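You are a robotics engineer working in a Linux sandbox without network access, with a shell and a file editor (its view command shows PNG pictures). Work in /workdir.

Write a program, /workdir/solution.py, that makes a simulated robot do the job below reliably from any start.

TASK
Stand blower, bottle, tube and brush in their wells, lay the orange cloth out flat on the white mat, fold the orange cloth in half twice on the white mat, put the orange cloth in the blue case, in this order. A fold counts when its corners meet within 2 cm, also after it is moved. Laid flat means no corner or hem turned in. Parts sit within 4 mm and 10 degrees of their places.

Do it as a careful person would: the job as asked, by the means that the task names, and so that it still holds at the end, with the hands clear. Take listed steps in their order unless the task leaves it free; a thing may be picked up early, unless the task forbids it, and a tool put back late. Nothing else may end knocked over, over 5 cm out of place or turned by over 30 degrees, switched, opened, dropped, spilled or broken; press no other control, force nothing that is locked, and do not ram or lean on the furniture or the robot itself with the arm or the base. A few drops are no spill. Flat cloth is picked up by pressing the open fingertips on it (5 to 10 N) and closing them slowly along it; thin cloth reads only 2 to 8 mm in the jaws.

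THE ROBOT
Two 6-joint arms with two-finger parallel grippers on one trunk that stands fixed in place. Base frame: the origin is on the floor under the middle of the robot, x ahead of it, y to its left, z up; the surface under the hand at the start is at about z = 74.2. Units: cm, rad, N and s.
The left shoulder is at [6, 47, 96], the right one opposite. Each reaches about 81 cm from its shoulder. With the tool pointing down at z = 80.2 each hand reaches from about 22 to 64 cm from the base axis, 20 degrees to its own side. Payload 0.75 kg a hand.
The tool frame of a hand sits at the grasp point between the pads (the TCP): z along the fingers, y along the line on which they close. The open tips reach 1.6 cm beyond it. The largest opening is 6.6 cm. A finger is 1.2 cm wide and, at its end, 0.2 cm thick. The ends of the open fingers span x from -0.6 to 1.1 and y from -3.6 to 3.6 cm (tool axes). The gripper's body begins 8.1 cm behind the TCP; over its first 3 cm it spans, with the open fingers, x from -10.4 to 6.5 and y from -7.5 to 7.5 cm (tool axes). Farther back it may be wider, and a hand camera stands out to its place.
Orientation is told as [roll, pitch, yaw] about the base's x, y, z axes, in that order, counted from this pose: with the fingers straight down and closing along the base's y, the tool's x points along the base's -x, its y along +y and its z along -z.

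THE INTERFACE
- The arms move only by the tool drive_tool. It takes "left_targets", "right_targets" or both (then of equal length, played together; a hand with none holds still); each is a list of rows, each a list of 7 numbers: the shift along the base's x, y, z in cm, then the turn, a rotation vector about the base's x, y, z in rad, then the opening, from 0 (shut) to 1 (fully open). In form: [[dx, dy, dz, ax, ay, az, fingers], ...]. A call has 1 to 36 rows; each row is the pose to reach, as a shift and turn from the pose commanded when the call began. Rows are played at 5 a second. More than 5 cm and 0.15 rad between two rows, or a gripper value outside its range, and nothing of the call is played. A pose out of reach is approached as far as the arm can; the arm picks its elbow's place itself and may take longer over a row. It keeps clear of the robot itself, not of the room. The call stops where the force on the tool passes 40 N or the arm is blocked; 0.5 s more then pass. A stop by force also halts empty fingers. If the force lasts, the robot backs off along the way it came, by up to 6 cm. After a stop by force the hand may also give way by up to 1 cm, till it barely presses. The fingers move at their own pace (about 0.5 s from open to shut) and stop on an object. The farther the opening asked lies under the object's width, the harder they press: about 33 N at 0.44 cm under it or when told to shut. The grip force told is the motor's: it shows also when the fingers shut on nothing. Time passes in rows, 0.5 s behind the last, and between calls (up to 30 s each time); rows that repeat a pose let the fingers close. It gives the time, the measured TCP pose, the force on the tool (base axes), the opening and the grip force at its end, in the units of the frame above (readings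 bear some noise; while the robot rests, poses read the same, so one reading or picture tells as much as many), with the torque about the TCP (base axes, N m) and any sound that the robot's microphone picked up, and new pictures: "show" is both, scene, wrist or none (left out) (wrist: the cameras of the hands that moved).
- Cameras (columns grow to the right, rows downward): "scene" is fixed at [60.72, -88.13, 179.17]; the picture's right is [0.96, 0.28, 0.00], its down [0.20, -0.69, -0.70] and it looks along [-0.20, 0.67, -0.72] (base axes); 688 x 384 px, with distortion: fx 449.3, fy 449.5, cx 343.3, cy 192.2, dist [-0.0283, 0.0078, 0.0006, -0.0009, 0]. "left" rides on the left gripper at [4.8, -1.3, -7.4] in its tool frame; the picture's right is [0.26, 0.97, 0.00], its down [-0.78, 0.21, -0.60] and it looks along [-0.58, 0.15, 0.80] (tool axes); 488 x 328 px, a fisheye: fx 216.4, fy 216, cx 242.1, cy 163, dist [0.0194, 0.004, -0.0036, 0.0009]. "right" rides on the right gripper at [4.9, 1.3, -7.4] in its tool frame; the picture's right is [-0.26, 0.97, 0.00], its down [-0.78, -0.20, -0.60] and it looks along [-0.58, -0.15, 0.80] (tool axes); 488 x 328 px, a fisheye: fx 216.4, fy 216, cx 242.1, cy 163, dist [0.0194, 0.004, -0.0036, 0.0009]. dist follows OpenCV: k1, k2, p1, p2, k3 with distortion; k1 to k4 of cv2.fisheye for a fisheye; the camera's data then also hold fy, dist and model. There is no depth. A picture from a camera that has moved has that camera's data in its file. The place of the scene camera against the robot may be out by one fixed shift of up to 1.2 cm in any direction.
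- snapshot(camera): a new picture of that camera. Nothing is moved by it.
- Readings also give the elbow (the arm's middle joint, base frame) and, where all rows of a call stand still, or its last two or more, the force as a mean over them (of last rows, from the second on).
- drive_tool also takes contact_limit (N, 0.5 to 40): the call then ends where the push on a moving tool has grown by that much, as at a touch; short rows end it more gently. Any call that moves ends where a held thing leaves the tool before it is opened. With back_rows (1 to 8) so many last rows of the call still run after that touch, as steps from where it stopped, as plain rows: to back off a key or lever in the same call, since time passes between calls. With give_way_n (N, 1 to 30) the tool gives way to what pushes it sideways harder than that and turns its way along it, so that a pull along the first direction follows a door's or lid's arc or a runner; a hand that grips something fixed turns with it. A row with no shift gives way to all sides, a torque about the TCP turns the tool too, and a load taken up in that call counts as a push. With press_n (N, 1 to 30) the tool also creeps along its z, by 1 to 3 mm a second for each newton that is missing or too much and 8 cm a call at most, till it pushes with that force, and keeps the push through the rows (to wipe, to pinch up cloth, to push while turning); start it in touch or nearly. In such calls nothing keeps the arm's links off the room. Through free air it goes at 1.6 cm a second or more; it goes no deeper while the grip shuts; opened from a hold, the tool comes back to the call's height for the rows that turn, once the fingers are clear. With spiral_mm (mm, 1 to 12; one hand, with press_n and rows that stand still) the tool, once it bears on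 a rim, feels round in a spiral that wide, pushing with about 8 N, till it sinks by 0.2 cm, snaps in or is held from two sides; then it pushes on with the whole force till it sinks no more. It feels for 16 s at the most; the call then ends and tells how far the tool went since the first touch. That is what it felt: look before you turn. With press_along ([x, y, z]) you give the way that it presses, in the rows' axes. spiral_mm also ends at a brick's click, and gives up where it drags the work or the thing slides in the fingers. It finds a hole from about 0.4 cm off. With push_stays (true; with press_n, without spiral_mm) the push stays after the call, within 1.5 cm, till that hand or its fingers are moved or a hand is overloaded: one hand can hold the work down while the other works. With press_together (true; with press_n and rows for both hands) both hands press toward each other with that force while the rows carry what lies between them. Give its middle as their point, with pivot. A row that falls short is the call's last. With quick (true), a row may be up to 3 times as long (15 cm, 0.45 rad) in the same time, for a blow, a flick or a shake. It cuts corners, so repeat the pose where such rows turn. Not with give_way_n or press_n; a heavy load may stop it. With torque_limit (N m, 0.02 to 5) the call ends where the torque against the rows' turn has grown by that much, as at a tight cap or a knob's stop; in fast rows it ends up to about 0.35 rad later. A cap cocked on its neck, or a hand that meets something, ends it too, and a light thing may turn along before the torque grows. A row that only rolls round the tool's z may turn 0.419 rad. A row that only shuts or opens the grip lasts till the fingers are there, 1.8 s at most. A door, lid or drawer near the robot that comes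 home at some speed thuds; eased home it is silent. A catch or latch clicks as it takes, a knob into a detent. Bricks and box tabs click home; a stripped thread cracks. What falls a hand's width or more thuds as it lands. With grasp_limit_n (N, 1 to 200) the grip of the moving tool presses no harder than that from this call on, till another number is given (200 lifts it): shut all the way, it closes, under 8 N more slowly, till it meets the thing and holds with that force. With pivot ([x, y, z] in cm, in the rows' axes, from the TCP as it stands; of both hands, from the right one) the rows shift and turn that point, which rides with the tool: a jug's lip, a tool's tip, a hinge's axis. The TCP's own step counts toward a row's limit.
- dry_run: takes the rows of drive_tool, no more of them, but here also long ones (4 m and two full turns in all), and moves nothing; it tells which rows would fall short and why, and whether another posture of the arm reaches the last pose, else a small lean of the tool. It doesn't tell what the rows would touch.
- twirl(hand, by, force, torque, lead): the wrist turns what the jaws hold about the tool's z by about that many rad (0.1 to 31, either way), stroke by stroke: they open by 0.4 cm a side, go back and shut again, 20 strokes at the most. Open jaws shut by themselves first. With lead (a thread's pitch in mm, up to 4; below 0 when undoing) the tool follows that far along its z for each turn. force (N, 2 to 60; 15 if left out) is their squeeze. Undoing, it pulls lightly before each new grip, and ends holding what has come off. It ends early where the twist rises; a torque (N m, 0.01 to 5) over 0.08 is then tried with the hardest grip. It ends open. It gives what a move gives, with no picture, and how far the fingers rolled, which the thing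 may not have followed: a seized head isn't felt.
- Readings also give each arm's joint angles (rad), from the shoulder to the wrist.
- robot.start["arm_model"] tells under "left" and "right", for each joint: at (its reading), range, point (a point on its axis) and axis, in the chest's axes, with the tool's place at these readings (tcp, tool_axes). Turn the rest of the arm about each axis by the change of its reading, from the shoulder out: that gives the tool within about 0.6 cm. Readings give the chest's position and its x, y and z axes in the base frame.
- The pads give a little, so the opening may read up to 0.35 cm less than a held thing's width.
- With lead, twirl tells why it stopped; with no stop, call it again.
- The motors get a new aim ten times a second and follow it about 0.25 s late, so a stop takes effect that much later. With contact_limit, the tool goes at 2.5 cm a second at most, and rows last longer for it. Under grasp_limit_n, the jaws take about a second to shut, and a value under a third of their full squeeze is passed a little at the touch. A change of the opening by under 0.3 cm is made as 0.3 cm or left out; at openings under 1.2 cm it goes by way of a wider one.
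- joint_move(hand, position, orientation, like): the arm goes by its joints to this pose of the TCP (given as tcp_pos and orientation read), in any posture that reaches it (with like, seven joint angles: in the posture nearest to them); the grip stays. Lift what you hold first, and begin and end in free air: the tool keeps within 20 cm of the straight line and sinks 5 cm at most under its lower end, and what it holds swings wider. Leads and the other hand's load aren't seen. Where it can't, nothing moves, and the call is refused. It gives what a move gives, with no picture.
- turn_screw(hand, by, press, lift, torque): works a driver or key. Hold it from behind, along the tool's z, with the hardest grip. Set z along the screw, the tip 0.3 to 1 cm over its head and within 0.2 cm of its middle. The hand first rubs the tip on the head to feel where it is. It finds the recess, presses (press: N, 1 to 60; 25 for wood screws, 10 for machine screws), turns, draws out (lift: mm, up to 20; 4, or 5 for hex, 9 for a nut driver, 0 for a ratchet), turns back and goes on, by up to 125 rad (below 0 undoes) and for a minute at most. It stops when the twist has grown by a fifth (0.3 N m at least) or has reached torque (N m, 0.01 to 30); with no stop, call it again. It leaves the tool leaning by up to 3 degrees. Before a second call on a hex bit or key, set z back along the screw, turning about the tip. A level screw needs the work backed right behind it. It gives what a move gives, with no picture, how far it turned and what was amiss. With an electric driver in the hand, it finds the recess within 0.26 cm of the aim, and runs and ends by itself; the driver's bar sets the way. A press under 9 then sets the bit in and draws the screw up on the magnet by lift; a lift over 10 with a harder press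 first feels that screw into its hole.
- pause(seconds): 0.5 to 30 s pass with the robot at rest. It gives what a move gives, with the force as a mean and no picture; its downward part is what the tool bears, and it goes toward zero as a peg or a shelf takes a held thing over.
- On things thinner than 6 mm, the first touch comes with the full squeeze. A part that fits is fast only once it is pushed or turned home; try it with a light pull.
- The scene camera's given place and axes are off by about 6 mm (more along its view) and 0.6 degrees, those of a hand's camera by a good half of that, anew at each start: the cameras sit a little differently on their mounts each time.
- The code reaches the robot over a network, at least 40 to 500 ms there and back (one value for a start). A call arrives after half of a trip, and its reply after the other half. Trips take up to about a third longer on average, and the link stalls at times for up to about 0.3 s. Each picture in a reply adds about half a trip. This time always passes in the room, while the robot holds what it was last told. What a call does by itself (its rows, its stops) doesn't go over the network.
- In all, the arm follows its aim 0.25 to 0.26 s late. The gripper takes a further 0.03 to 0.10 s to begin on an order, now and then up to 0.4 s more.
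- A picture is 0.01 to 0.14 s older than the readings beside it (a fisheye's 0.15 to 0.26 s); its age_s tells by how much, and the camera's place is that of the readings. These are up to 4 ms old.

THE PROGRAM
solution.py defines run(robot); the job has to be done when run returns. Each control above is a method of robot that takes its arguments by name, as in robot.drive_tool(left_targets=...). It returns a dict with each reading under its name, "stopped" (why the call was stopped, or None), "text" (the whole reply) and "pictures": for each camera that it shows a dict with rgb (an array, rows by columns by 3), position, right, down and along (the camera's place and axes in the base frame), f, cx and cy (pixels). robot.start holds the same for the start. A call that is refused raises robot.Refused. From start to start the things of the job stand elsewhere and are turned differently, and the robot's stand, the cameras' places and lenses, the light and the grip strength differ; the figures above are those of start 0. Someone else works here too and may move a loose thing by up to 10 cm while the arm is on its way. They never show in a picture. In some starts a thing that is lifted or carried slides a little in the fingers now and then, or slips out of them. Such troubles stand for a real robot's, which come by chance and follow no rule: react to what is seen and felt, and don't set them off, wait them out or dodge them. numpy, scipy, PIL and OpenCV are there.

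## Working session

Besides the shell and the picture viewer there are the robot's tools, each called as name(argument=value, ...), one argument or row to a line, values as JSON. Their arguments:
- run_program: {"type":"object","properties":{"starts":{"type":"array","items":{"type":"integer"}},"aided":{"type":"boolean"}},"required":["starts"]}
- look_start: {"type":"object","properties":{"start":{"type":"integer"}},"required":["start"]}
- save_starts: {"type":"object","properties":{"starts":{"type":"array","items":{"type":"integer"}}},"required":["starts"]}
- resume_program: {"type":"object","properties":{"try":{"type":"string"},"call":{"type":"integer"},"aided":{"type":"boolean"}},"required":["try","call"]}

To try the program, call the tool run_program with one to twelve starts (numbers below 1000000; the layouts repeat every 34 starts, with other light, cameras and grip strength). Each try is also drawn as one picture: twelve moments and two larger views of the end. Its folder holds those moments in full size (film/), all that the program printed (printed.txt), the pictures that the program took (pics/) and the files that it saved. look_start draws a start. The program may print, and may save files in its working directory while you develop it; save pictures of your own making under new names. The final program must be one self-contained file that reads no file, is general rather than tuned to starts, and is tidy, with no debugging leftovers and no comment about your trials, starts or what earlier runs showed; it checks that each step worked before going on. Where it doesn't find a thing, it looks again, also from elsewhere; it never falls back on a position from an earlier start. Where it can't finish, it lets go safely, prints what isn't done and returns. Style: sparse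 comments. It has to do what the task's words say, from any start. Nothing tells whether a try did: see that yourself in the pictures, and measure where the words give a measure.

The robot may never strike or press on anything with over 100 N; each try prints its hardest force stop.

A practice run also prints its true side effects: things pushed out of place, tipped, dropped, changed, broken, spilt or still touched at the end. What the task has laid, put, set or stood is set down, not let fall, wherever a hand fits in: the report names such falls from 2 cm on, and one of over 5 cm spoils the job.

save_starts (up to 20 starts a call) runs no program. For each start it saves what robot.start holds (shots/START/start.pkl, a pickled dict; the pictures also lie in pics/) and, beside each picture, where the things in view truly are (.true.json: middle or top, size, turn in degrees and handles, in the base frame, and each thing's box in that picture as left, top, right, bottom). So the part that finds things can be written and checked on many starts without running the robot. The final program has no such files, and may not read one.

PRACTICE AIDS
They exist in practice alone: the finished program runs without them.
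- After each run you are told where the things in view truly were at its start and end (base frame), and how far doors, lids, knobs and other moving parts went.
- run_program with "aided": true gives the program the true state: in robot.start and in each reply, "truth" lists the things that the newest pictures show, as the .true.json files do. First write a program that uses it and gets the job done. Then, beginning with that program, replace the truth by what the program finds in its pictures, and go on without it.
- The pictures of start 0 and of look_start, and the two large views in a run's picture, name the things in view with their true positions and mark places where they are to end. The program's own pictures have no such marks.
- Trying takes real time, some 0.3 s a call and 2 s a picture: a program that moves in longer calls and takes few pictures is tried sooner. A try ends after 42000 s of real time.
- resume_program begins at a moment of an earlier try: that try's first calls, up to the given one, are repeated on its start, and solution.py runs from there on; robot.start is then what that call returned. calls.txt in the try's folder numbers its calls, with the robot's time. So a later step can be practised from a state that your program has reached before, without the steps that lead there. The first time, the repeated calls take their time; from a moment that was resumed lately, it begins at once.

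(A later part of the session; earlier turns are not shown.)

View /workdir/v/a.png

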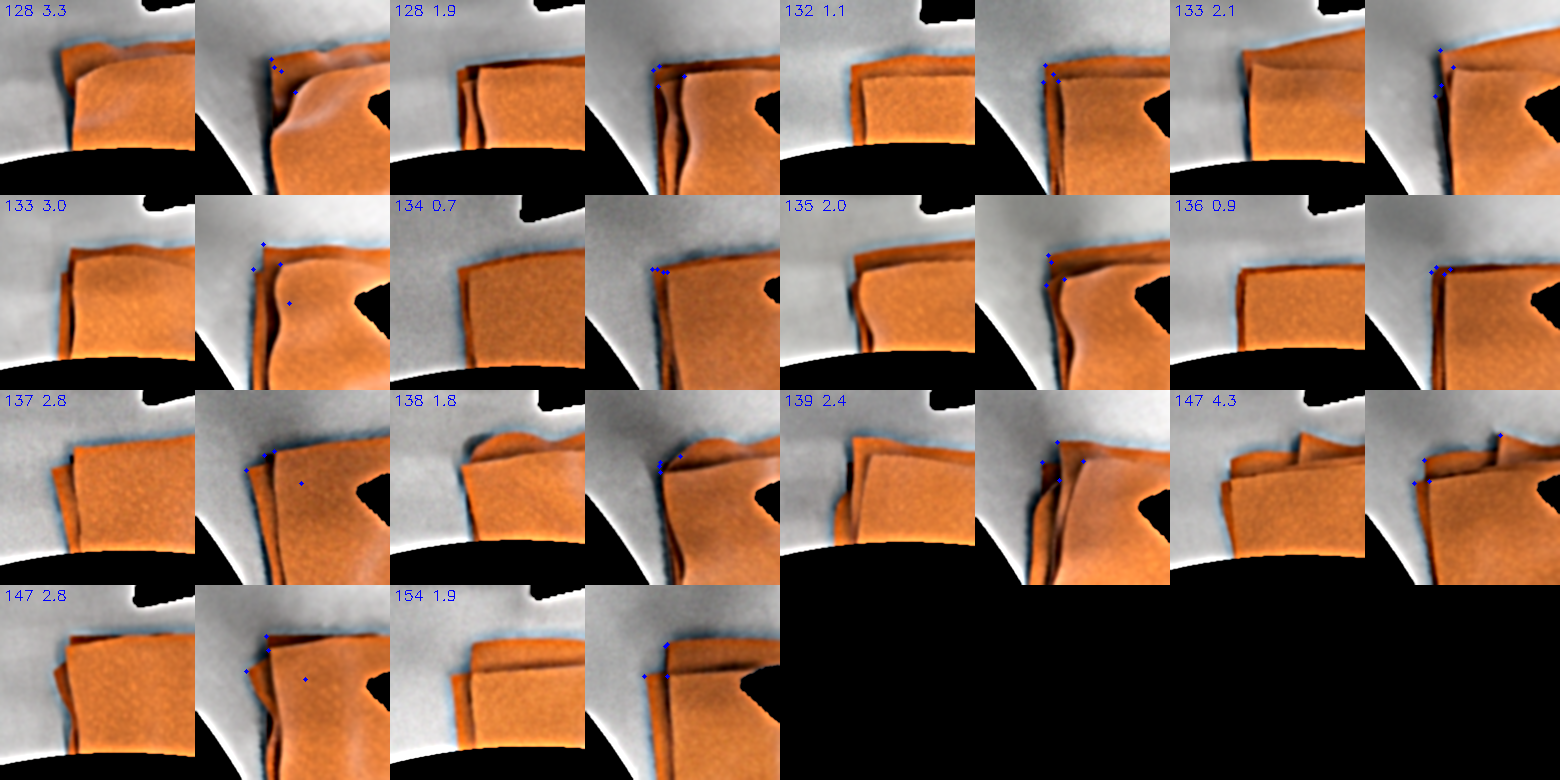

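```bash
cd /workdir && cat > m2.py <<'EOF'
import sys,glob,re,numpy as np,collections
T=collections.defaultdict(list); F=lambda s:[float(x) for x in re.findall(r'-?\d+\.?\d*',s.replace('float64',''))]
for d in sorted(sum([glob.glob(f'runs/{a}*') for a in sys.argv[1:]],[])):
    L=open(d+'/log.txt').read().split('\n'); st=None
    for i,l in enumerate(L):
        if l.startswith('STEP'): st=None; ends=None
        if l.startswith('  stroke'): st=F(l)
        if l.startswith('  ends'): ends=F(l)
        if l.startswith('SEEN') and 'area' in l:
            a=int(l.split()[4]); s=F(L[i+1])[1:5]
            if st: k=int(st[0]); T[k].append(f"{d[-3:]} {pa}>{a} len {ps[k]:.1f}>{s[k]:.1f} adj {s[k-1]-ps[k-1]:+.1f} {s[k-3]-ps[k-3]:+.1f} opp {s[k-2]-ps[k-2]:+.1f} in {st[1::2]} "+('X' if not ends else ''))
            pa,ps=a,s
for k in sorted(T):
    print(k); R=T[k]+['']
    for a,b in zip(R[::2],R[1::2]): print(a.ljust(72),b)
EOF
python3 m2.py 267
```

```text
0
128 818>830 len 28.7>29.7 adj +0.3 -0.0 opp -0.5 in [1.9999999999998601, 1.9999999999998606]  134 836>813 len 29.1>29.2 adj -0.2 -1.2 opp -0.3 in [1.9999999999998634, 1.9999999999998639] 
134 845>834 len 29.1>29.3 adj +0.1 -1.5 opp +0.2 in [1.9999999999998623, 1.9999999999998623]  136 844>840 len 28.7>29.3 adj +0.1 -0.9 opp -0.3 in [1.9999999999998606, 1.9999999999998606] 
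137 823>833 len 28.2>29.0 adj +0.4 -0.3 opp -0.3 in [1.99999999999986, 1.9999999999998601]  138 851>836 len 29.6>29.8 adj +0.3 -0.9 opp -0.6 in [1.9999999999998634, 1.9999999999998634] 
139 824>833 len 28.1>29.5 adj +0.1 -1.0 opp +0.1 in [1.9999999999998574, 1.9999999999998566]  145 824>818 len 28.2>28.7 adj -0.2 -0.6 opp -0.4 in [1.9999999999998572, 3.4999999999997518] 
145 815>811 len 28.1>28.9 adj +0.1 -0.6 opp -0.7 in [1.9999999999998572, 4.999999999999644]  145 827>826 len 27.8>28.4 adj +0.0 -0.6 opp -0.5 in [1.9999999999998561, 1.9999999999998561] 
145 835>827 len 28.3>28.5 adj -0.0 -0.3 opp -0.3 in [1.9999999999998588, 1.9999999999998577]  145 831>821 len 28.0>28.2 adj +0.1 -1.1 opp -0.2 in [1.9999999999998566, 1.9999999999998557] 
145 830>834 len 27.7>28.9 adj +0.0 -0.6 opp -0.4 in [1.999999999999856, 3.4999999999997486]  147 821>823 len 28.7>29.4 adj +0.1 +0.2 opp -0.8 in [1.9999999999998597, 1.9999999999998603] 
154 831>826 len 28.2>29.2 adj +0.1 -1.0 opp -0.6 in [1.9999999999998581, 1.9999999999998581]  154 771>769 len 29.4>29.1 adj +0.1 -0.2 opp +0.1 in [1.9999999999998643, 1.999999999999864] 
154 808>790 len 27.9>28.6 adj -0.2 -1.8 opp -0.0 in [1.9999999999998563, 1.9999999999998566]  154 802>804 len 28.0>29.3 adj -0.4 -1.0 opp -0.1 in [1.9999999999998572, 3.4999999999997495] 
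1
128 834>833 len 27.8>28.9 adj -1.0 -0.0 opp -0.6 in [1.9999999999998543, 1.9999999999998588]  128 834>827 len 29.3>29.1 adj -0.3 -0.3 opp +0.2 in [1.9999999999998637, 1.9999999999998614] 
132 853>849 len 28.8>29.4 adj -0.7 +0.1 opp -0.3 in [1.9999999999998612, 4.999999999999654]  133 857>855 len 28.6>29.4 adj -0.1 -0.2 opp -0.6 in [1.9999999999998568, 1.9999999999998577] 
133 815>818 len 28.4>29.1 adj -0.2 +0.0 opp -0.5 in [1.9999999999998626, 1.999999999999861]  134 835>827 len 28.6>29.2 adj -0.5 -0.6 opp -0.2 in [1.999999999999863, 4.9999999999996465] 
134 855>845 len 28.9>29.4 adj -0.1 -0.5 opp -0.5 in [1.9999999999998574, 3.4999999999997593]  134 834>835 len 27.9>29.0 adj -0.6 -0.1 opp -0.4 in [1.9999999999998588, 3.4999999999997486] 
135 837>845 len 28.7>29.2 adj +0.6 -0.4 opp -0.1 in [1.9999999999998619, 1.9999999999998614]  136 814>820 len 28.0>29.0 adj -0.1 +0.1 opp -0.5 in [1.999999999999859, 4.999999999999634] 
137 820>833 len 29.0>29.7 adj -0.3 -0.3 opp +0.7 in [1.9999999999998646, 1.9999999999998623]  138 826>832 len 28.7>28.3 adj +0.0 +0.3 opp +0.0 in [1.9999999999998623, 1.9999999999998619] 
138 809>824 len 28.9>29.4 adj +0.2 +0.1 opp -0.2 in [1.9999999999998659, 1.9999999999998683]  139 809>824 len 29.0>29.3 adj +0.7 +0.6 opp -0.3 in [1.9999999999998568, 1.9999999999998628] 
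139 833>832 len 28.3>29.3 adj -0.8 -0.1 opp -0.3 in [1.999999999999854, 4.999999999999653]  139 842>827 len 29.0>29.1 adj -0.3 -0.4 opp -0.5 in [1.9999999999998659, 4.999999999999654] 
139 838>836 len 28.9>29.4 adj -0.4 -0.1 opp -0.1 in [1.9999999999998608, 3.499999999999757]  139 816>830 len 28.3>29.4 adj +0.5 -0.7 opp -0.3 in [1.9999999999998548, 1.9999999999998541] 
145 808>810 len 28.2>29.4 adj -0.2 -0.2 opp -0.8 in [1.9999999999998577, 4.999999999999646]  145 827>774 len 29.1>28.3 adj -0.7 -2.6 opp +0.4 in [1.9999999999998568, 6.999999999999512] 
145 848>801 len 29.5>29.2 adj -1.0 -1.8 opp -0.1 in [1.9999999999998639, 6.999999999999528]  145 784>808 len 28.0>29.4 adj +0.1 +0.1 opp +0.0 in [1.999999999999859, 3.4999999999997455] 
145 827>831 len 28.2>29.4 adj -0.5 +0.0 opp -0.3 in [1.9999999999998603, 4.999999999999645]  145 837>801 len 28.4>28.8 adj -0.7 -1.7 opp -0.3 in [1.9999999999998612, 6.999999999999511] 
145 834>811 len 28.0>28.7 adj -0.9 -1.4 opp -0.0 in [1.999999999999859, 6.9999999999995035]  147 829>835 len 27.9>29.1 adj -0.1 -0.6 opp -0.7 in [1.9999999999998608, 1.9999999999998566] 
147 837>844 len 28.3>29.2 adj -0.2 +0.0 opp -0.5 in [1.9999999999998646, 1.999999999999866]  147 782>807 len 28.3>28.9 adj +0.3 +0.8 opp -0.0 in [1.9999999999998614, 1.9999999999998608] 
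147 823>830 len 28.3>29.1 adj -0.5 +0.1 opp -0.1 in [1.9999999999998532, 1.9999999999998546]  147 780>781 len 27.4>28.6 adj -0.1 -0.5 opp -0.6 in [1.9999999999998581, 1.999999999999854] 
154 818>801 len 28.7>28.9 adj -0.5 -0.4 opp -0.6 in [1.9999999999998639, 4.999999999999649]  154 783>802 len 26.6>28.8 adj -1.0 +0.0 opp +0.2 in [1.9999999999998455, 6.999999999999473] 
154 782>799 len 26.5>27.9 adj -0.4 +0.2 opp -0.1 in [1.9999999999998543, 4.999999999999616]  154 769>808 len 25.9>29.2 adj -1.2 +1.0 opp +0.1 in [1.9999999999998446, 6.999999999999462] 
154 824>806 len 28.6>28.4 adj -0.6 -0.9 opp +0.0 in [1.9999999999998643, 6.999999999999511]  154 806>789 len 28.6>28.7 adj +0.6 -1.3 opp -0.4 in [1.9999999999998628, 6.9999999999995115] 
154 798>800 len 26.7>28.0 adj -1.5 -0.9 opp +0.9 in [1.999999999999851, 8.999999999999332]  
2
128 827>818 len 28.8>29.1 adj -0.5 +0.0 opp -0.6 in [1.9999999999998617, 1.999999999999862]  133 818>811 len 28.9>29.4 adj -1.0 -0.1 opp -0.0 in [1.999999999999861, 1.999999999999863] 
134 813>835 len 28.4>29.6 adj +1.3 -0.4 opp -0.5 in [1.999999999999857, 1.9999999999998588]  136 820>844 len 28.3>29.6 adj +0.3 +0.2 opp -0.0 in [1.9999999999998566, 1.9999999999998577] 
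137 833>823 len 29.3>29.4 adj -0.8 +0.2 opp -0.4 in [1.999999999999863, 1.9999999999998634]  138 842>837 len 28.9>29.0 adj -0.9 +0.3 opp -0.1 in [1.999999999999861, 1.9999999999998614] 
139 832>824 len 28.6>29.1 adj -1.0 -0.5 opp +0.5 in [1.9999999999998626, 3.4999999999997553]  139 836>824 len 29.1>29.6 adj -0.7 -1.0 opp +0.4 in [1.9999999999998659, 4.9999999999996545] 
139 837>825 len 29.2>29.6 adj +0.1 -1.1 opp -0.3 in [1.9999999999998646, 4.999999999999656]  139 846>821 len 29.6>29.5 adj -0.9 -0.9 opp +0.1 in [1.9999999999998685, 4.999999999999663] 
145 774>815 len 26.9>29.6 adj -0.2 -0.3 opp +0.7 in [1.9999999999998508, 1.9999999999998506]  145 801>827 len 27.8>29.9 adj -0.0 -0.2 opp +0.1 in [1.9999999999998561, 1.9999999999998554] 
145 816>830 len 28.1>29.7 adj +0.2 -0.0 opp -0.7 in [1.9999999999998581, 1.9999999999998574]  145 811>826 len 27.9>29.8 adj +0.1 -0.3 opp -0.4 in [1.9999999999998568, 1.9999999999998586] 
147 815>821 len 27.9>29.2 adj -0.6 -0.5 opp +0.3 in [1.9999999999998568, 3.49999999999975]  154 826>783 len 28.6>28.4 adj -1.6 -0.6 opp -0.4 in [1.9999999999998594, 8.999999999999371] 
154 817>771 len 27.8>27.1 adj -1.7 -1.1 opp +0.3 in [1.9999999999998583, 8.999999999999352]  154 790>763 len 28.4>28.7 adj -1.2 -0.4 opp -0.4 in [1.9999999999998597, 6.999999999999507] 
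154 815>739 len 28.3>25.7 adj -1.7 -1.2 opp +0.5 in [1.9999999999998601, 8.999999999999362]  154 804>798 len 27.9>28.7 adj -0.4 -0.4 opp +0.2 in [1.9999999999998561, 8.999999999999355] 
3
128 833>846 len 29.2>29.6 adj +0.3 +0.6 opp -0.5 in [1.9999999999998632, 1.9999999999998634]  128 759>785 len 25.5>27.8 adj +0.1 -0.2 opp -0.8 in [1.999999999999845, 1.9999999999998372] 
128 830>841 len 28.5>29.1 adj +0.2 -0.0 opp -0.0 in [1.9999999999998568, 1.9999999999998586]  132 849>852 len 29.2>29.5 adj +0.0 +0.3 opp -0.1 in [1.9999999999998666, 1.9999999999998594] 
133 855>851 len 28.9>29.2 adj -0.5 +0.1 opp -0.3 in [1.9999999999998617, 1.9999999999998588]  133 765>815 len 26.9>28.8 adj +2.5 -0.5 opp -0.5 in [1.9999999999998475, 1.9999999999998517] 
133 833>835 len 28.3>29.0 adj -0.5 +0.3 opp -0.6 in [1.999999999999859, 1.9999999999998594]  134 827>836 len 29.0>29.2 adj +0.3 +0.6 opp -0.5 in [1.9999999999998577, 1.9999999999998601] 
134 839>855 len 28.3>29.3 adj +0.5 +0.1 opp -0.7 in [1.99999999999986, 1.9999999999998566]  135 825>837 len 28.7>29.1 adj +0.3 +0.1 opp -0.1 in [1.9999999999998603, 1.9999999999998603] 
136 785>814 len 27.4>29.1 adj +0.7 +0.1 opp -0.6 in [1.9999999999998523, 1.999999999999847]  137 801>820 len 26.7>27.4 adj -0.1 +0.4 opp +0.0 in [1.9999999999998495, 1.9999999999998481] 
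138 845>846 len 29.6>29.6 adj -0.1 +0.2 opp +0.1 in [1.9999999999998657, 1.9999999999998639]  138 824>844 len 29.0>29.3 adj +0.6 +0.6 opp -0.1 in [1.9999999999998592, 1.9999999999998586] 
139 789>809 len 28.9>29.3 adj +0.7 +0.3 opp -0.1 in [1.9999999999998583, 1.9999999999998619]  139 827>837 len 28.9>29.3 adj +0.3 +0.5 opp -0.5 in [1.9999999999998632, 1.9999999999998659] 
139 827>838 len 28.8>28.8 adj +0.4 +0.3 opp -0.2 in [1.9999999999998608, 1.9999999999998606]  139 824>837 len 27.8>28.9 adj -0.4 +0.2 opp -0.0 in [1.9999999999998543, 1.9999999999998557] 
139 830>846 len 28.0>28.7 adj +0.2 +0.5 opp -0.3 in [1.9999999999998581, 1.9999999999998583]  145 810>824 len 28.7>29.2 adj +0.3 +0.8 opp -0.8 in [1.9999999999998594, 1.999999999999863] 
145 823>848 len 28.2>28.9 adj +0.3 +0.6 opp -0.3 in [1.9999999999998592, 1.9999999999998548]  145 808>835 len 28.3>29.3 adj +0.6 +1.0 opp -0.9 in [1.9999999999998572, 1.99999999999986] 
145 801>816 len 29.3>29.5 adj +0.5 +0.3 opp -0.4 in [1.9999999999998639, 1.9999999999998663]  147 835>837 len 29.4>29.8 adj +0.2 +0.3 opp -0.8 in [1.9999999999998648, 1.999999999999863] 
147 807>815 len 29.0>29.2 adj +0.1 +0.2 opp -0.2 in [1.99999999999986, 1.999999999999861]  147 827>836 len 28.6>29.3 adj +0.2 +0.2 opp -0.8 in [1.9999999999998597, 1.9999999999998617] 
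154 801>821 len 28.6>29.5 adj +0.4 +0.2 opp -0.6 in [1.9999999999998623, 3.499999999999755]  154 802>815 len 28.5>29.3 adj +0.1 +0.7 opp -0.9 in [1.9999999999998586, 1.9999999999998586] 
154 799>817 len 29.4>29.6 adj +0.8 +0.2 opp -0.0 in [1.9999999999998634, 1.999999999999864]  154 808>808 len 28.6>28.8 adj +0.2 -0.1 opp -0.5 in [1.9999999999998574, 1.9999999999998594] 
154 806>815 len 29.0>29.3 adj +0.4 +0.1 opp -0.1 in [1.9999999999998614, 3.4999999999997597]  154 789>802 len 28.8>29.3 adj +0.5 +0.3 opp -0.6 in [1.9999999999998632, 1.999999999999861] 
```

```bash
cd /workdir && wc -l src/*.py && cat build.sh && cat ed.py && cat full.py && cat src/h_job.py src/z_run.py
```

```text
   672 src/a_core.py
    86 src/b_survey.py
   227 src/c_things.py
   506 src/d_items.py
   142 src/e_outline.py
   500 src/f_cloth.py
   231 src/g_fold.py
    83 src/h_job.py
    15 src/z_run.py
  2462 total
#!/bin/bash
# usage: build.sh [experiment.py]
cd /workdir
if [ -n "$1" ]; then cat src/[a-y]_*.py dev.py "$1" > solution.py; else cat src/[a-z]_*.py | grep -v "#D$" > solution.py; fi
cat src/[a-y]_*.py dev.py > lib.py
python3 -c "import ast;ast.parse(open('solution.py').read())"
def path(f): return '/workdir/'+(f if f.endswith('.py') else f'src/{f}.py')
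def sub(f,a,b,n=1):
    f=path(f); s=open(f).read(); assert s.count(a)==n,(f,a,s.count(a)); open(f,'w').write(s.replace(a,b))
def cut(f,a,b,new):
    f=path(f); s=open(f).read(); i=s.index(a); j=s.index(b,i) if b else len(s); open(f,'w').write(s[:i]+new+s[j:])
ROUNDS=44
def run(robot):
    def body(c):
        try:
            c.calibrate(); c.calibrated=1; c.pack_items()
            checkpoint(c,'packed'); log('CALL',c.ncalls)
            c.pack_cloth(); c.park(*c.arms); log('DONE',c.reading['t'],c.ncalls)
        except Trouble as e:
            log('FAILED',traceback.format_exc()[-500:]); print('FAILED',e); c.let_go_of_all()
    record(Job,robot,body)


# ---------------------------------------------------------------- the job

ROUNDS = 45


class Job(Folder):
    def __init__(self, robot):
        super().__init__(robot)
        self.cloth_state = "not laid flat, folded or in the case"

    def pack_items(self):
        self.locate_case()
        for item in self.items:
            self.pack(item)
            log("PACKED", item.name, self.reading["t"])  #D
        self.heap = self.heap[:0]

    def next_step(self, outline, folds):
        """What to do with the cloth as it is seen now, and with how many sound folds that leaves it."""
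        if folds == 2 and outline.is_folded(2):
            return (self.slide if norm(self.off_place(outline)) > 1.2 else self.stow), 2
        if folds == 1 and outline.is_folded(1):
            if not self.creased:
                return self.crease, 1
            if abs(outline.long_bearing()) > 0.13:
                return self.turn, 1
            if norm(self.off_place(outline)) > 1.5:
                return self.slide, 1
            return self.second_fold, 2
        dent = outline.dents()[0].max()
        if outline.area > 755 and outline.sides().min() > 25.5 and dent < 3:
            on_mat = np.abs(self.mat.local(outline.points)).max() < MAT_HALF
            if self.strokes[4] < 3 and not (on_mat and abs(outline.yaw()) < 0.12 and norm(outline.centre - self.flat_place()) < 3):
                return self.square_up, 0
            if self.short_hem(outline) is not None:
                return self.smooth, 0
            if on_mat and outline.is_folded(0):
                # the far right corner will end on top, where nothing holds it down
                if 2 * self.corner_rises(outline)[1] + outline.dents()[0][1] > 2:
                    return self.turn_round, 0
                return self.first_fold, 1
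            if dent > 1.5:
                return self.turn_over, 0
        return self.spread_once, 0

    def pack_cloth(self):
        """Where a step has gone wrong it is tried again, or the cloth is spread anew."""
        folds, stuck = 0, False
        folds = V.get("folds", 0)  #D
        for _ in range(ROUNDS):
            if folds == 2:
                self.park(self.left)
                self.locate_case()
            outline = self.see_cloth(37 - 5 * folds)
            log("   shape", folds, outline.sides(), *outline.dents(), "CALL", self.ncalls); rel(self, "   true")  #D
            if folds: close_note(self, outline, folds)  #D
            if folds == 2 and self.in_case(outline) and outline.is_folded(2):
                self.cloth_state = None
                return
            step, after = (self.spread_once, 0) if stuck else self.next_step(outline, folds)
            log("STEP", step.__name__)  #D
            folds, stuck = min(folds, after), False
            self.cloth_state = ("not laid flat, folded or in the case", "not folded twice or in the case", "not in the case")[folds]
            try:
                step(outline)
                folds = after
            except (Lost, OutOfReach) as trouble:
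                log("LOST", repr(trouble), traceback.format_exc()[-300:] if isinstance(trouble, OutOfReach) else "")  #D
                stuck = isinstance(trouble, OutOfReach)
                self.drop_safely()
        raise Trouble("the cloth does not come right")

    def let_go_of_all(self):
        if self.held:
            self.rid_hand()
        self.drop_safely()
        self.park(*self.arms)

    def undone(self):
        missing = [f"the {item.name} is not in its well" for item in self.items if item not in self.packed]
        return missing + [f"the cloth is {self.cloth_state}"] * bool(self.cloth_state)


def run(robot):
    job = Job(robot)
    try:
        job.calibrate()
        job.pack_items()
        job.pack_cloth()
        job.park(*job.arms)
    except Trouble as trouble:
        print(f"Stopped: {trouble}. Not done: {'; '.join(job.undone()) or 'nothing'}.")
        try:
            job.let_go_of_all()
        except Trouble as further:
            print(f"The hands could not be cleared: {further}.")
```

```bash
cd /workdir && cat src/g_fold.py
```

```text
# ---------------------------------------------------------------- folding the cloth and putting it away

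class Folded:
    """Places on a folded cloth, told from its near right corner: to the left, ahead and up."""

    def __init__(self, outline):
        self.near_right, self.far_right, self.far_left, self.near_left = outline.corners()
        self.across = unit(self.near_left - self.near_right)
        self.way = np.cross(self.across, UP)
        self.yaw = bearing(self.way)

    def point(self, left, ahead, z=0.0):
        return self.near_right + left * self.across + ahead * self.way + z * UP


class Folder(Spreader):
    def __init__(self, robot):
        super().__init__(robot)
        self.creased = False

    def first_fold(self, outline):
        """The cloth is hung from its middle line, which lines the halves up by itself, and is laid down towards the right."""
        near_right, far_right, far_left, near_left = outline.quad()
        middles = (near_left + far_left) / 2, (near_right + far_right) / 2
        across, way = unit(middles[0] - middles[1]), -self.mat.R[:, 1]
        grips = {arm: Grip(middle - 2 * arm.side * across, bearing(across) - arm.side * np.pi / 2, 4.0) for arm, middle in zip(self.arms, middles)}
        self.hover(grips)
        self.pinch(grips)
        first, end = (self.left.tip + self.right.tip) / 2, np.array([max(STAND_X + 22, self.mat.centre[0] - 12), -2.5, MAT_Z])
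        offsets = {arm: 0.98 * at_height(arm.tip - first, 0.0) for arm in grips}
        turn = wrap(bearing(way) + np.pi / 2 - bearing(across))
        self.cloth_at = end - 6 * way

        def along(*places, **options):
            self.draw({arm: [(at_height(point, MAT_Z + z) + rot(UP * share * turn) @ offsets[arm], grip.closing + share * turn)
                             for point, z, share in places] for arm, grip in grips.items()}, step=1.5, **options)

        along(*[(first + share * (end - 28 * way - first), 17.5, share) for share in np.linspace(0, 1, 9)], rest=6)
        tell(self, "hung")  #D
        # a shallow descent drags the hems, so that no corner gets tucked under
        along(*[(end - back * way, z, 1) for back, z in ((28, 15.5), (18, 11.5), (12, 9), (4, 4), (0, 1.1))])
        tell(self, "laid")  #D
        self.release(dict.fromkeys(grips, 3.5 * way))
        self.creased, self.misses, self.held_line, self.repeats = False, 0, end, 2

    def crease(self, outline):
        """The open fingertips press the first fold flat, place by place."""
        half, arm = Folded(outline), self.right
        way = unit(half.far_right - half.near_right)
        grips = [Grip(half.point(0.9, 0) + ahead * way, bearing(way) + np.pi, 4.0) for ahead in (4, 11.3, 18.6, 25.5)]
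        grips = [{arm: grip} for grip in grips if self.can_take(arm, grip)]
        for grip in grips:
            if grip is grips[0]:
                self.hover(grip)
            self.touch_down(grip, 9)
            self.lift_off(grip)
        tell(self, "HALF"); log("  creased", len(grips))  #D
        self.creased = True

    def off_place(self, outline):
        """The shift that brings a half or a quarter to where both hands can work on it, clear of the wells."""
        if outline.is_folded(2):
            return np.clip(outline.centre, (44, -1, MAT_Z), (47.5, 3, MAT_Z)) - outline.centre
        return (min(self.mat.centre[0] + 9, 48.5), max(self.mat.centre[1] - 7, 2), MAT_Z) - outline.centre

    def turn(self, outline):
        """Turns the half till its fold lies along the right side."""
        axis = heading(outline.long_bearing())
        turn, aside = -1.025 * bearing(axis) * UP, np.sign(bearing(axis)) * np.cross(axis, UP)
        shift = (max(self.mat.centre[0] - 10, 41), max(self.mat.centre[1] - 4, 3), MAT_Z) - outline.centre
        self.shove({arm: [outline.centre + share * (shift + (0, y, 0)) + arm.side * rot(share * turn) @ ((radius + share) * axis + lead * aside)
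                          for share in np.linspace(0, 1, 20)] for arm in self.arms}
                   for y, (radius, lead) in itertools.product((0, 2, -2, 4), ((11, 5), (9.5, 3.5))))

    def slide(self, outline):
        """Draws the cloth into place by its leading part."""
        shift = self.off_place(outline)
        ahead = outline.centre + np.outer(np.linspace(8, 0, 9), unit(shift))
        self.shove({arm: np.linspace(point, point + shift, min(int(norm(shift) / 0.6) + 3, 30))}
                   for point in ahead[outline.depth(ahead) > 2] for arm in self.arms)

    def corner_near(self, arm, point, outward, within):
        """The cloth's outermost corner about this point, as a hand at work sees it."""
        view, grid = self.look(arm), Grid(point, within, 0.08)
        cloth = grid.xy[ndimage.binary_opening(is_orange(grid.draw(view, view.colours(), MAT_Z + 0.2)), iterations=2)]
        if not len(cloth):
            raise Lost("the cloth's corner is not in sight")
        reach = cloth @ outward[:2]
        return at_height(cloth[reach > reach.max() - 0.3].mean(0), MAT_Z) + 0.2 * outward

    def shut_from_above(self, arm, pose_for, opening):
        """Shuts the hand while the lower finger keeps its place; pose_for gives a pose for its height and the opening."""
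        poses = [pose_for(0.8 - 0.5 * share, share * opening) for share in np.linspace(1, 0, 7)[1:]]
        self.follow({arm: poses}, {arm: 0.0}, rest=3, grasp_limit_n=200)

    def take_end(self, half):
        """The right hand lifts the closed corner of the near end. There the left one gets a finger under both layers
        and runs it along to the loose corners."""
        def under(along, depth, z=0.3, opening=5.5, askew=0.0):
            return left.on_lower_finger(half.point(along, depth, z), half.yaw - 0.35 - 0.25 * askew, 0.8 + 0.05 * askew, opening, 0.7 * askew)

        left, right = self.arms
        grip = Grip(half.point(1.4, 0.8), half.yaw + np.pi, 3.6, 1.8 * half.way, 0.6 * half.across, -0.06)
        self.hover({right: grip}, {left: under(16, 0, 4)})
        self.pinch({right: grip}, press=5, squeeze=200, within=0.45)
        tell(self, "pinched")  #D
        high, low = (right.hand(at_height(right.tip, MAT_Z) + shift, grip.closing, grip.lean)
                     for shift in (4.4 * UP + 0.8 * half.across + 0.3 * half.way, 2.2 * UP))
        self.move({right: [high], left: [under(3.5, -2, 5, askew=1)]}, {left: 5.5 / FULL_OPEN}, step=1.5)
        near(self, "before", left)  #D
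        self.go(left, under(2.5, -0.5, 1.0, askew=1), under(2.0, 2.8, askew=1), step=0.8)
        near(self, "in", left)  #D
        self.go(left, under(6.0, 2.3, askew=0.7), step=0.8)
        self.move({right: [low], left: [under(norm(half.near_left - half.near_right) - 5.5, 1.9)]}, step=0.6, rest=2)
        tell(self, "mid")  #D
        along = (self.corner_near(left, half.near_left, unit(half.across - half.way), 4) - half.near_right) @ half.across - 1.7
        self.go(left, under(along, 1.9), step=0.6)
        self.shut_from_above(left, lambda z, opening: under(along, 1.9, z, opening), 5.5)
        tell(self, "shut"); near(self, "shut", left); log("  along", along)  #D

    def drag_for(self, half, grip):
        """How far to draw the half back and aside, so that the right hand gets to the far end and keeps clear of the wells."""
        def merit(drag):
            poses = [self.right.hand(half.far_right + drag + (x, 2.5, 1.5), grip.closing, grip.lean) for x in (-5, 0)]
            gap = min(hand_gap(pose, grip.width, self.obstacles()) for pose in poses)
            return min(gap, 3) - 8 * max(np.arccos(-poses[1][1][2, 2]) - 0.75, 0) - 0.1 * norm(drag - (-7.7, 1.7, 0))

        return max((np.array([-back, aside, 0]) for back in np.arange(3, half.near_right[0] - 22.5) for aside in range(7)), key=merit)

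    def second_fold(self, outline):
        """The near end is drawn back till both hands reach the far one, and is laid on that."""
        def carry(places, **options):
            self.draw({arm: [(middle + arm.side * span / 2 * line, grip.closing) for middle, line in places] for arm, grip in grips.items()},
                      leans={arm: grip.lean for arm, grip in grips.items()}, **options)

        half, (way, across, _) = Folded(outline), self.mat.R.T
        self.take_end(half)
        span, first = (self.left.tip - self.right.tip) @ half.across, at_height((self.left.tip + self.right.tip) / 2, MAT_Z)
        lean = 0.5 + 0.037 * max(11.4 - span, 0)
        grips = {arm: Grip(arm.tip, self.mat.yaw + (1 - arm.side) * np.pi / 2, 3.5, lean=-lean * arm.side * across) for arm in self.arms}
        drag = self.drag_for(half, grips[self.right])
        if "bend" in V: bend(self, grips, first, span, way, across)  #D
        leans = np.outer((0.3, np.clip(1.2 - 0.08 * span, 0.3, 0.55)), -across - 0.45 * way), [0.6 * across] * 2
        self.move({arm: [arm.hand(first + shift + arm.side * span / 2 * across + 3 * UP, grips[arm].closing, lean) for shift, lean in zip((0, drag), both)]
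                   for arm, both in zip(self.arms, leans)}, step=1.5)
        log("  span", span)  #D
        tell(self, "back"); held_log(self); near(self, "back", self.left); near(self, "back", self.right)  #D
        carry([(first + drag + run * way + z * UP, across) for run, z in ((5, 7.5), (9, 8.5), (13, 8))], step=1.2)
        tell(self, "top_")  #D
        far_left, far_right = (self.corner_near(arm, corner + drag - 1.2 * way, unit(way + arm.side * across), 5)
                               for arm, corner in zip(self.arms, (half.far_left, half.far_right)))
        log("  seen", self.mat.local(far_left), self.mat.local(far_right))  #D
        across = unit(far_left - far_right)
        way = np.cross(across, UP)
        last, line = far_left - (1.8 + span / 2) * across - 3.5 * way, across - 0.4 / span * way
        self.cloth_at = last - 3.5 * way
        carry([(last - 0.4 * way + 3.3 * UP, line), (last + 1.7 * UP, line)], step=1.0)
        tell(self, "down_")  #D
        self.shed(grips, {arm: last + arm.side * span / 2 * line + 1.7 * UP for arm in grips}, way, 3)
        tell(self, "FOLDED")  #D
        self.misses = 0

    def shed(self, grips, points, way, sweep):
        """The front finger opens and lets the held hem fall forward, then the rear one slides out over it."""
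        def paths(stages):
            return {arm: [arm.on_rear_finger(points[arm] + run * way + 0.65 * min(run, 1) * UP, grip.closing, grip.lean, share * grip.width, way)
                          for run, share in stages] for arm, grip in grips.items()}

        shares = np.linspace(0.2, 1, 5)
        self.follow(paths([(0, share) for share in shares]), {arm: grip.width / FULL_OPEN for arm, grip in grips.items()}, grasp_limit_n=200)
        self.follow(paths([(share * sweep, 1) for share in shares]))
        self.lift_off(grips)

    def in_case(self, outline):
        return np.abs(self.case.local(outline.points)[:, :2]).max() < Case.HALF

    def take_spine(self, quarter):
        """The left hand holds the cloth down while the right one works a finger in under the second fold."""
        def under(along, depth, z, opening=4.0):
            return right.on_lower_finger(quarter.point(along, depth, z), max(quarter.yaw, 0) + 0.2, 0.85, opening)

        left, right = self.arms
        pin = {left: Grip(quarter.point(8, 10), quarter.yaw + np.pi / 4, 0.0, lean=-0.5 * quarter.across)}
        track = np.array([(1, -0.4), (11, 1.2), (7.3, 2.2)])
        self.hover(pin, {right: under(*track[0], 4)})
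        self.touch_down(pin, 5)
        self.go(right, under(*track[0], 2.5), grip=4.0 / FULL_OPEN)
        self.go(right, under(*track[0], 0.5), step=1)
        self.land([right], 2)
        near(self, "down", right)  #D
        for start, end in zip(track, track[1:]):
            z = right.tip[2] + 2.0 * right.slope - MAT_Z
            places = np.linspace(start, end, int(norm(end - start) / 0.6) + 2)[1:]
            self.follow({right: [under(*place, z) for place in places]}, press_n=2, press_along=[0, 0, -1])
            tell(self, "slid"); near(self, "slid", right)  #D
        self.shut_from_above(right, lambda z, opening: under(*track[-1], z, opening), 4.0)
        tell(self, "spine"); near(self, "shut", right)  #D
        whole = right.opening > 0.33
        if not whole:
            self.go(right, under(*track[-1], 0.4, 3.0), grip=3.0 / FULL_OPEN, step=0.4)
            self.go(right, under(track[-1, 0], -2, 0.6, 3.0), under(track[-1, 0], -3, 6, 3.0), step=0.8)
        self.lift_off(pin)
        self.park(left)
        if not whole:
            self.misses += 1
            raise Lost("a layer has stayed on the mat")

    def stow(self, outline):
        """The cloth is drawn round by its fold, like a trailer, and in over the case's wall."""
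        def tow(places, step):
            poses = [arm.on_lower_finger(self.case.point(x, y, Case.FLOOR + z), self.case.yaw + yaw, pitch, 0.0) for x, y, z, yaw, pitch in places]
            if self.go(arm, *poses, step=step) or arm.opening < 0.04:
                raise Lost("the cloth has slipped")

        arm = self.right
        self.take_spine(Folded(outline))
        rough = Case.guess(self.scene(), self.mat)
        log("  case off", rough and rough.place - self.case.place)  #D
        if rough and norm(rough.centre - self.case.centre) > 2:
            self.place_case(rough)
        x, y = self.case.local(arm.tip)[:2]
        tow([(x - 4, y - 1, 2, 0.5, 0.6), (0.9 * x - 5.5, y - 5, 3, 1.0, 0.3), (0.5 * x - 5, y - 11, 4, 1.5, 0.2), (-1, 15, 7.5, 1.52, 0.2)], 1.2)
        tell(self, "turned"); wide(self, "turned", arm)  #D
        self.cloth_at = self.case.point(0, 0, Case.FLOOR)
        tow([(0.8, y, z, 1.52, 0) for y, z in ((7, 7.5), (3.5, 5.5), (-1.5, 3), (-3.5, 1))], 1.1)
        tell(self, "in")  #D
        last = self.case.point(0.8, -3.5, Case.FLOOR + 1)
        self.shed({arm: Grip(last, arm.closing, 3.0)}, {arm: last}, -self.case.R[:, 1], 2)
        tell(self, "STOWED")  #D
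```

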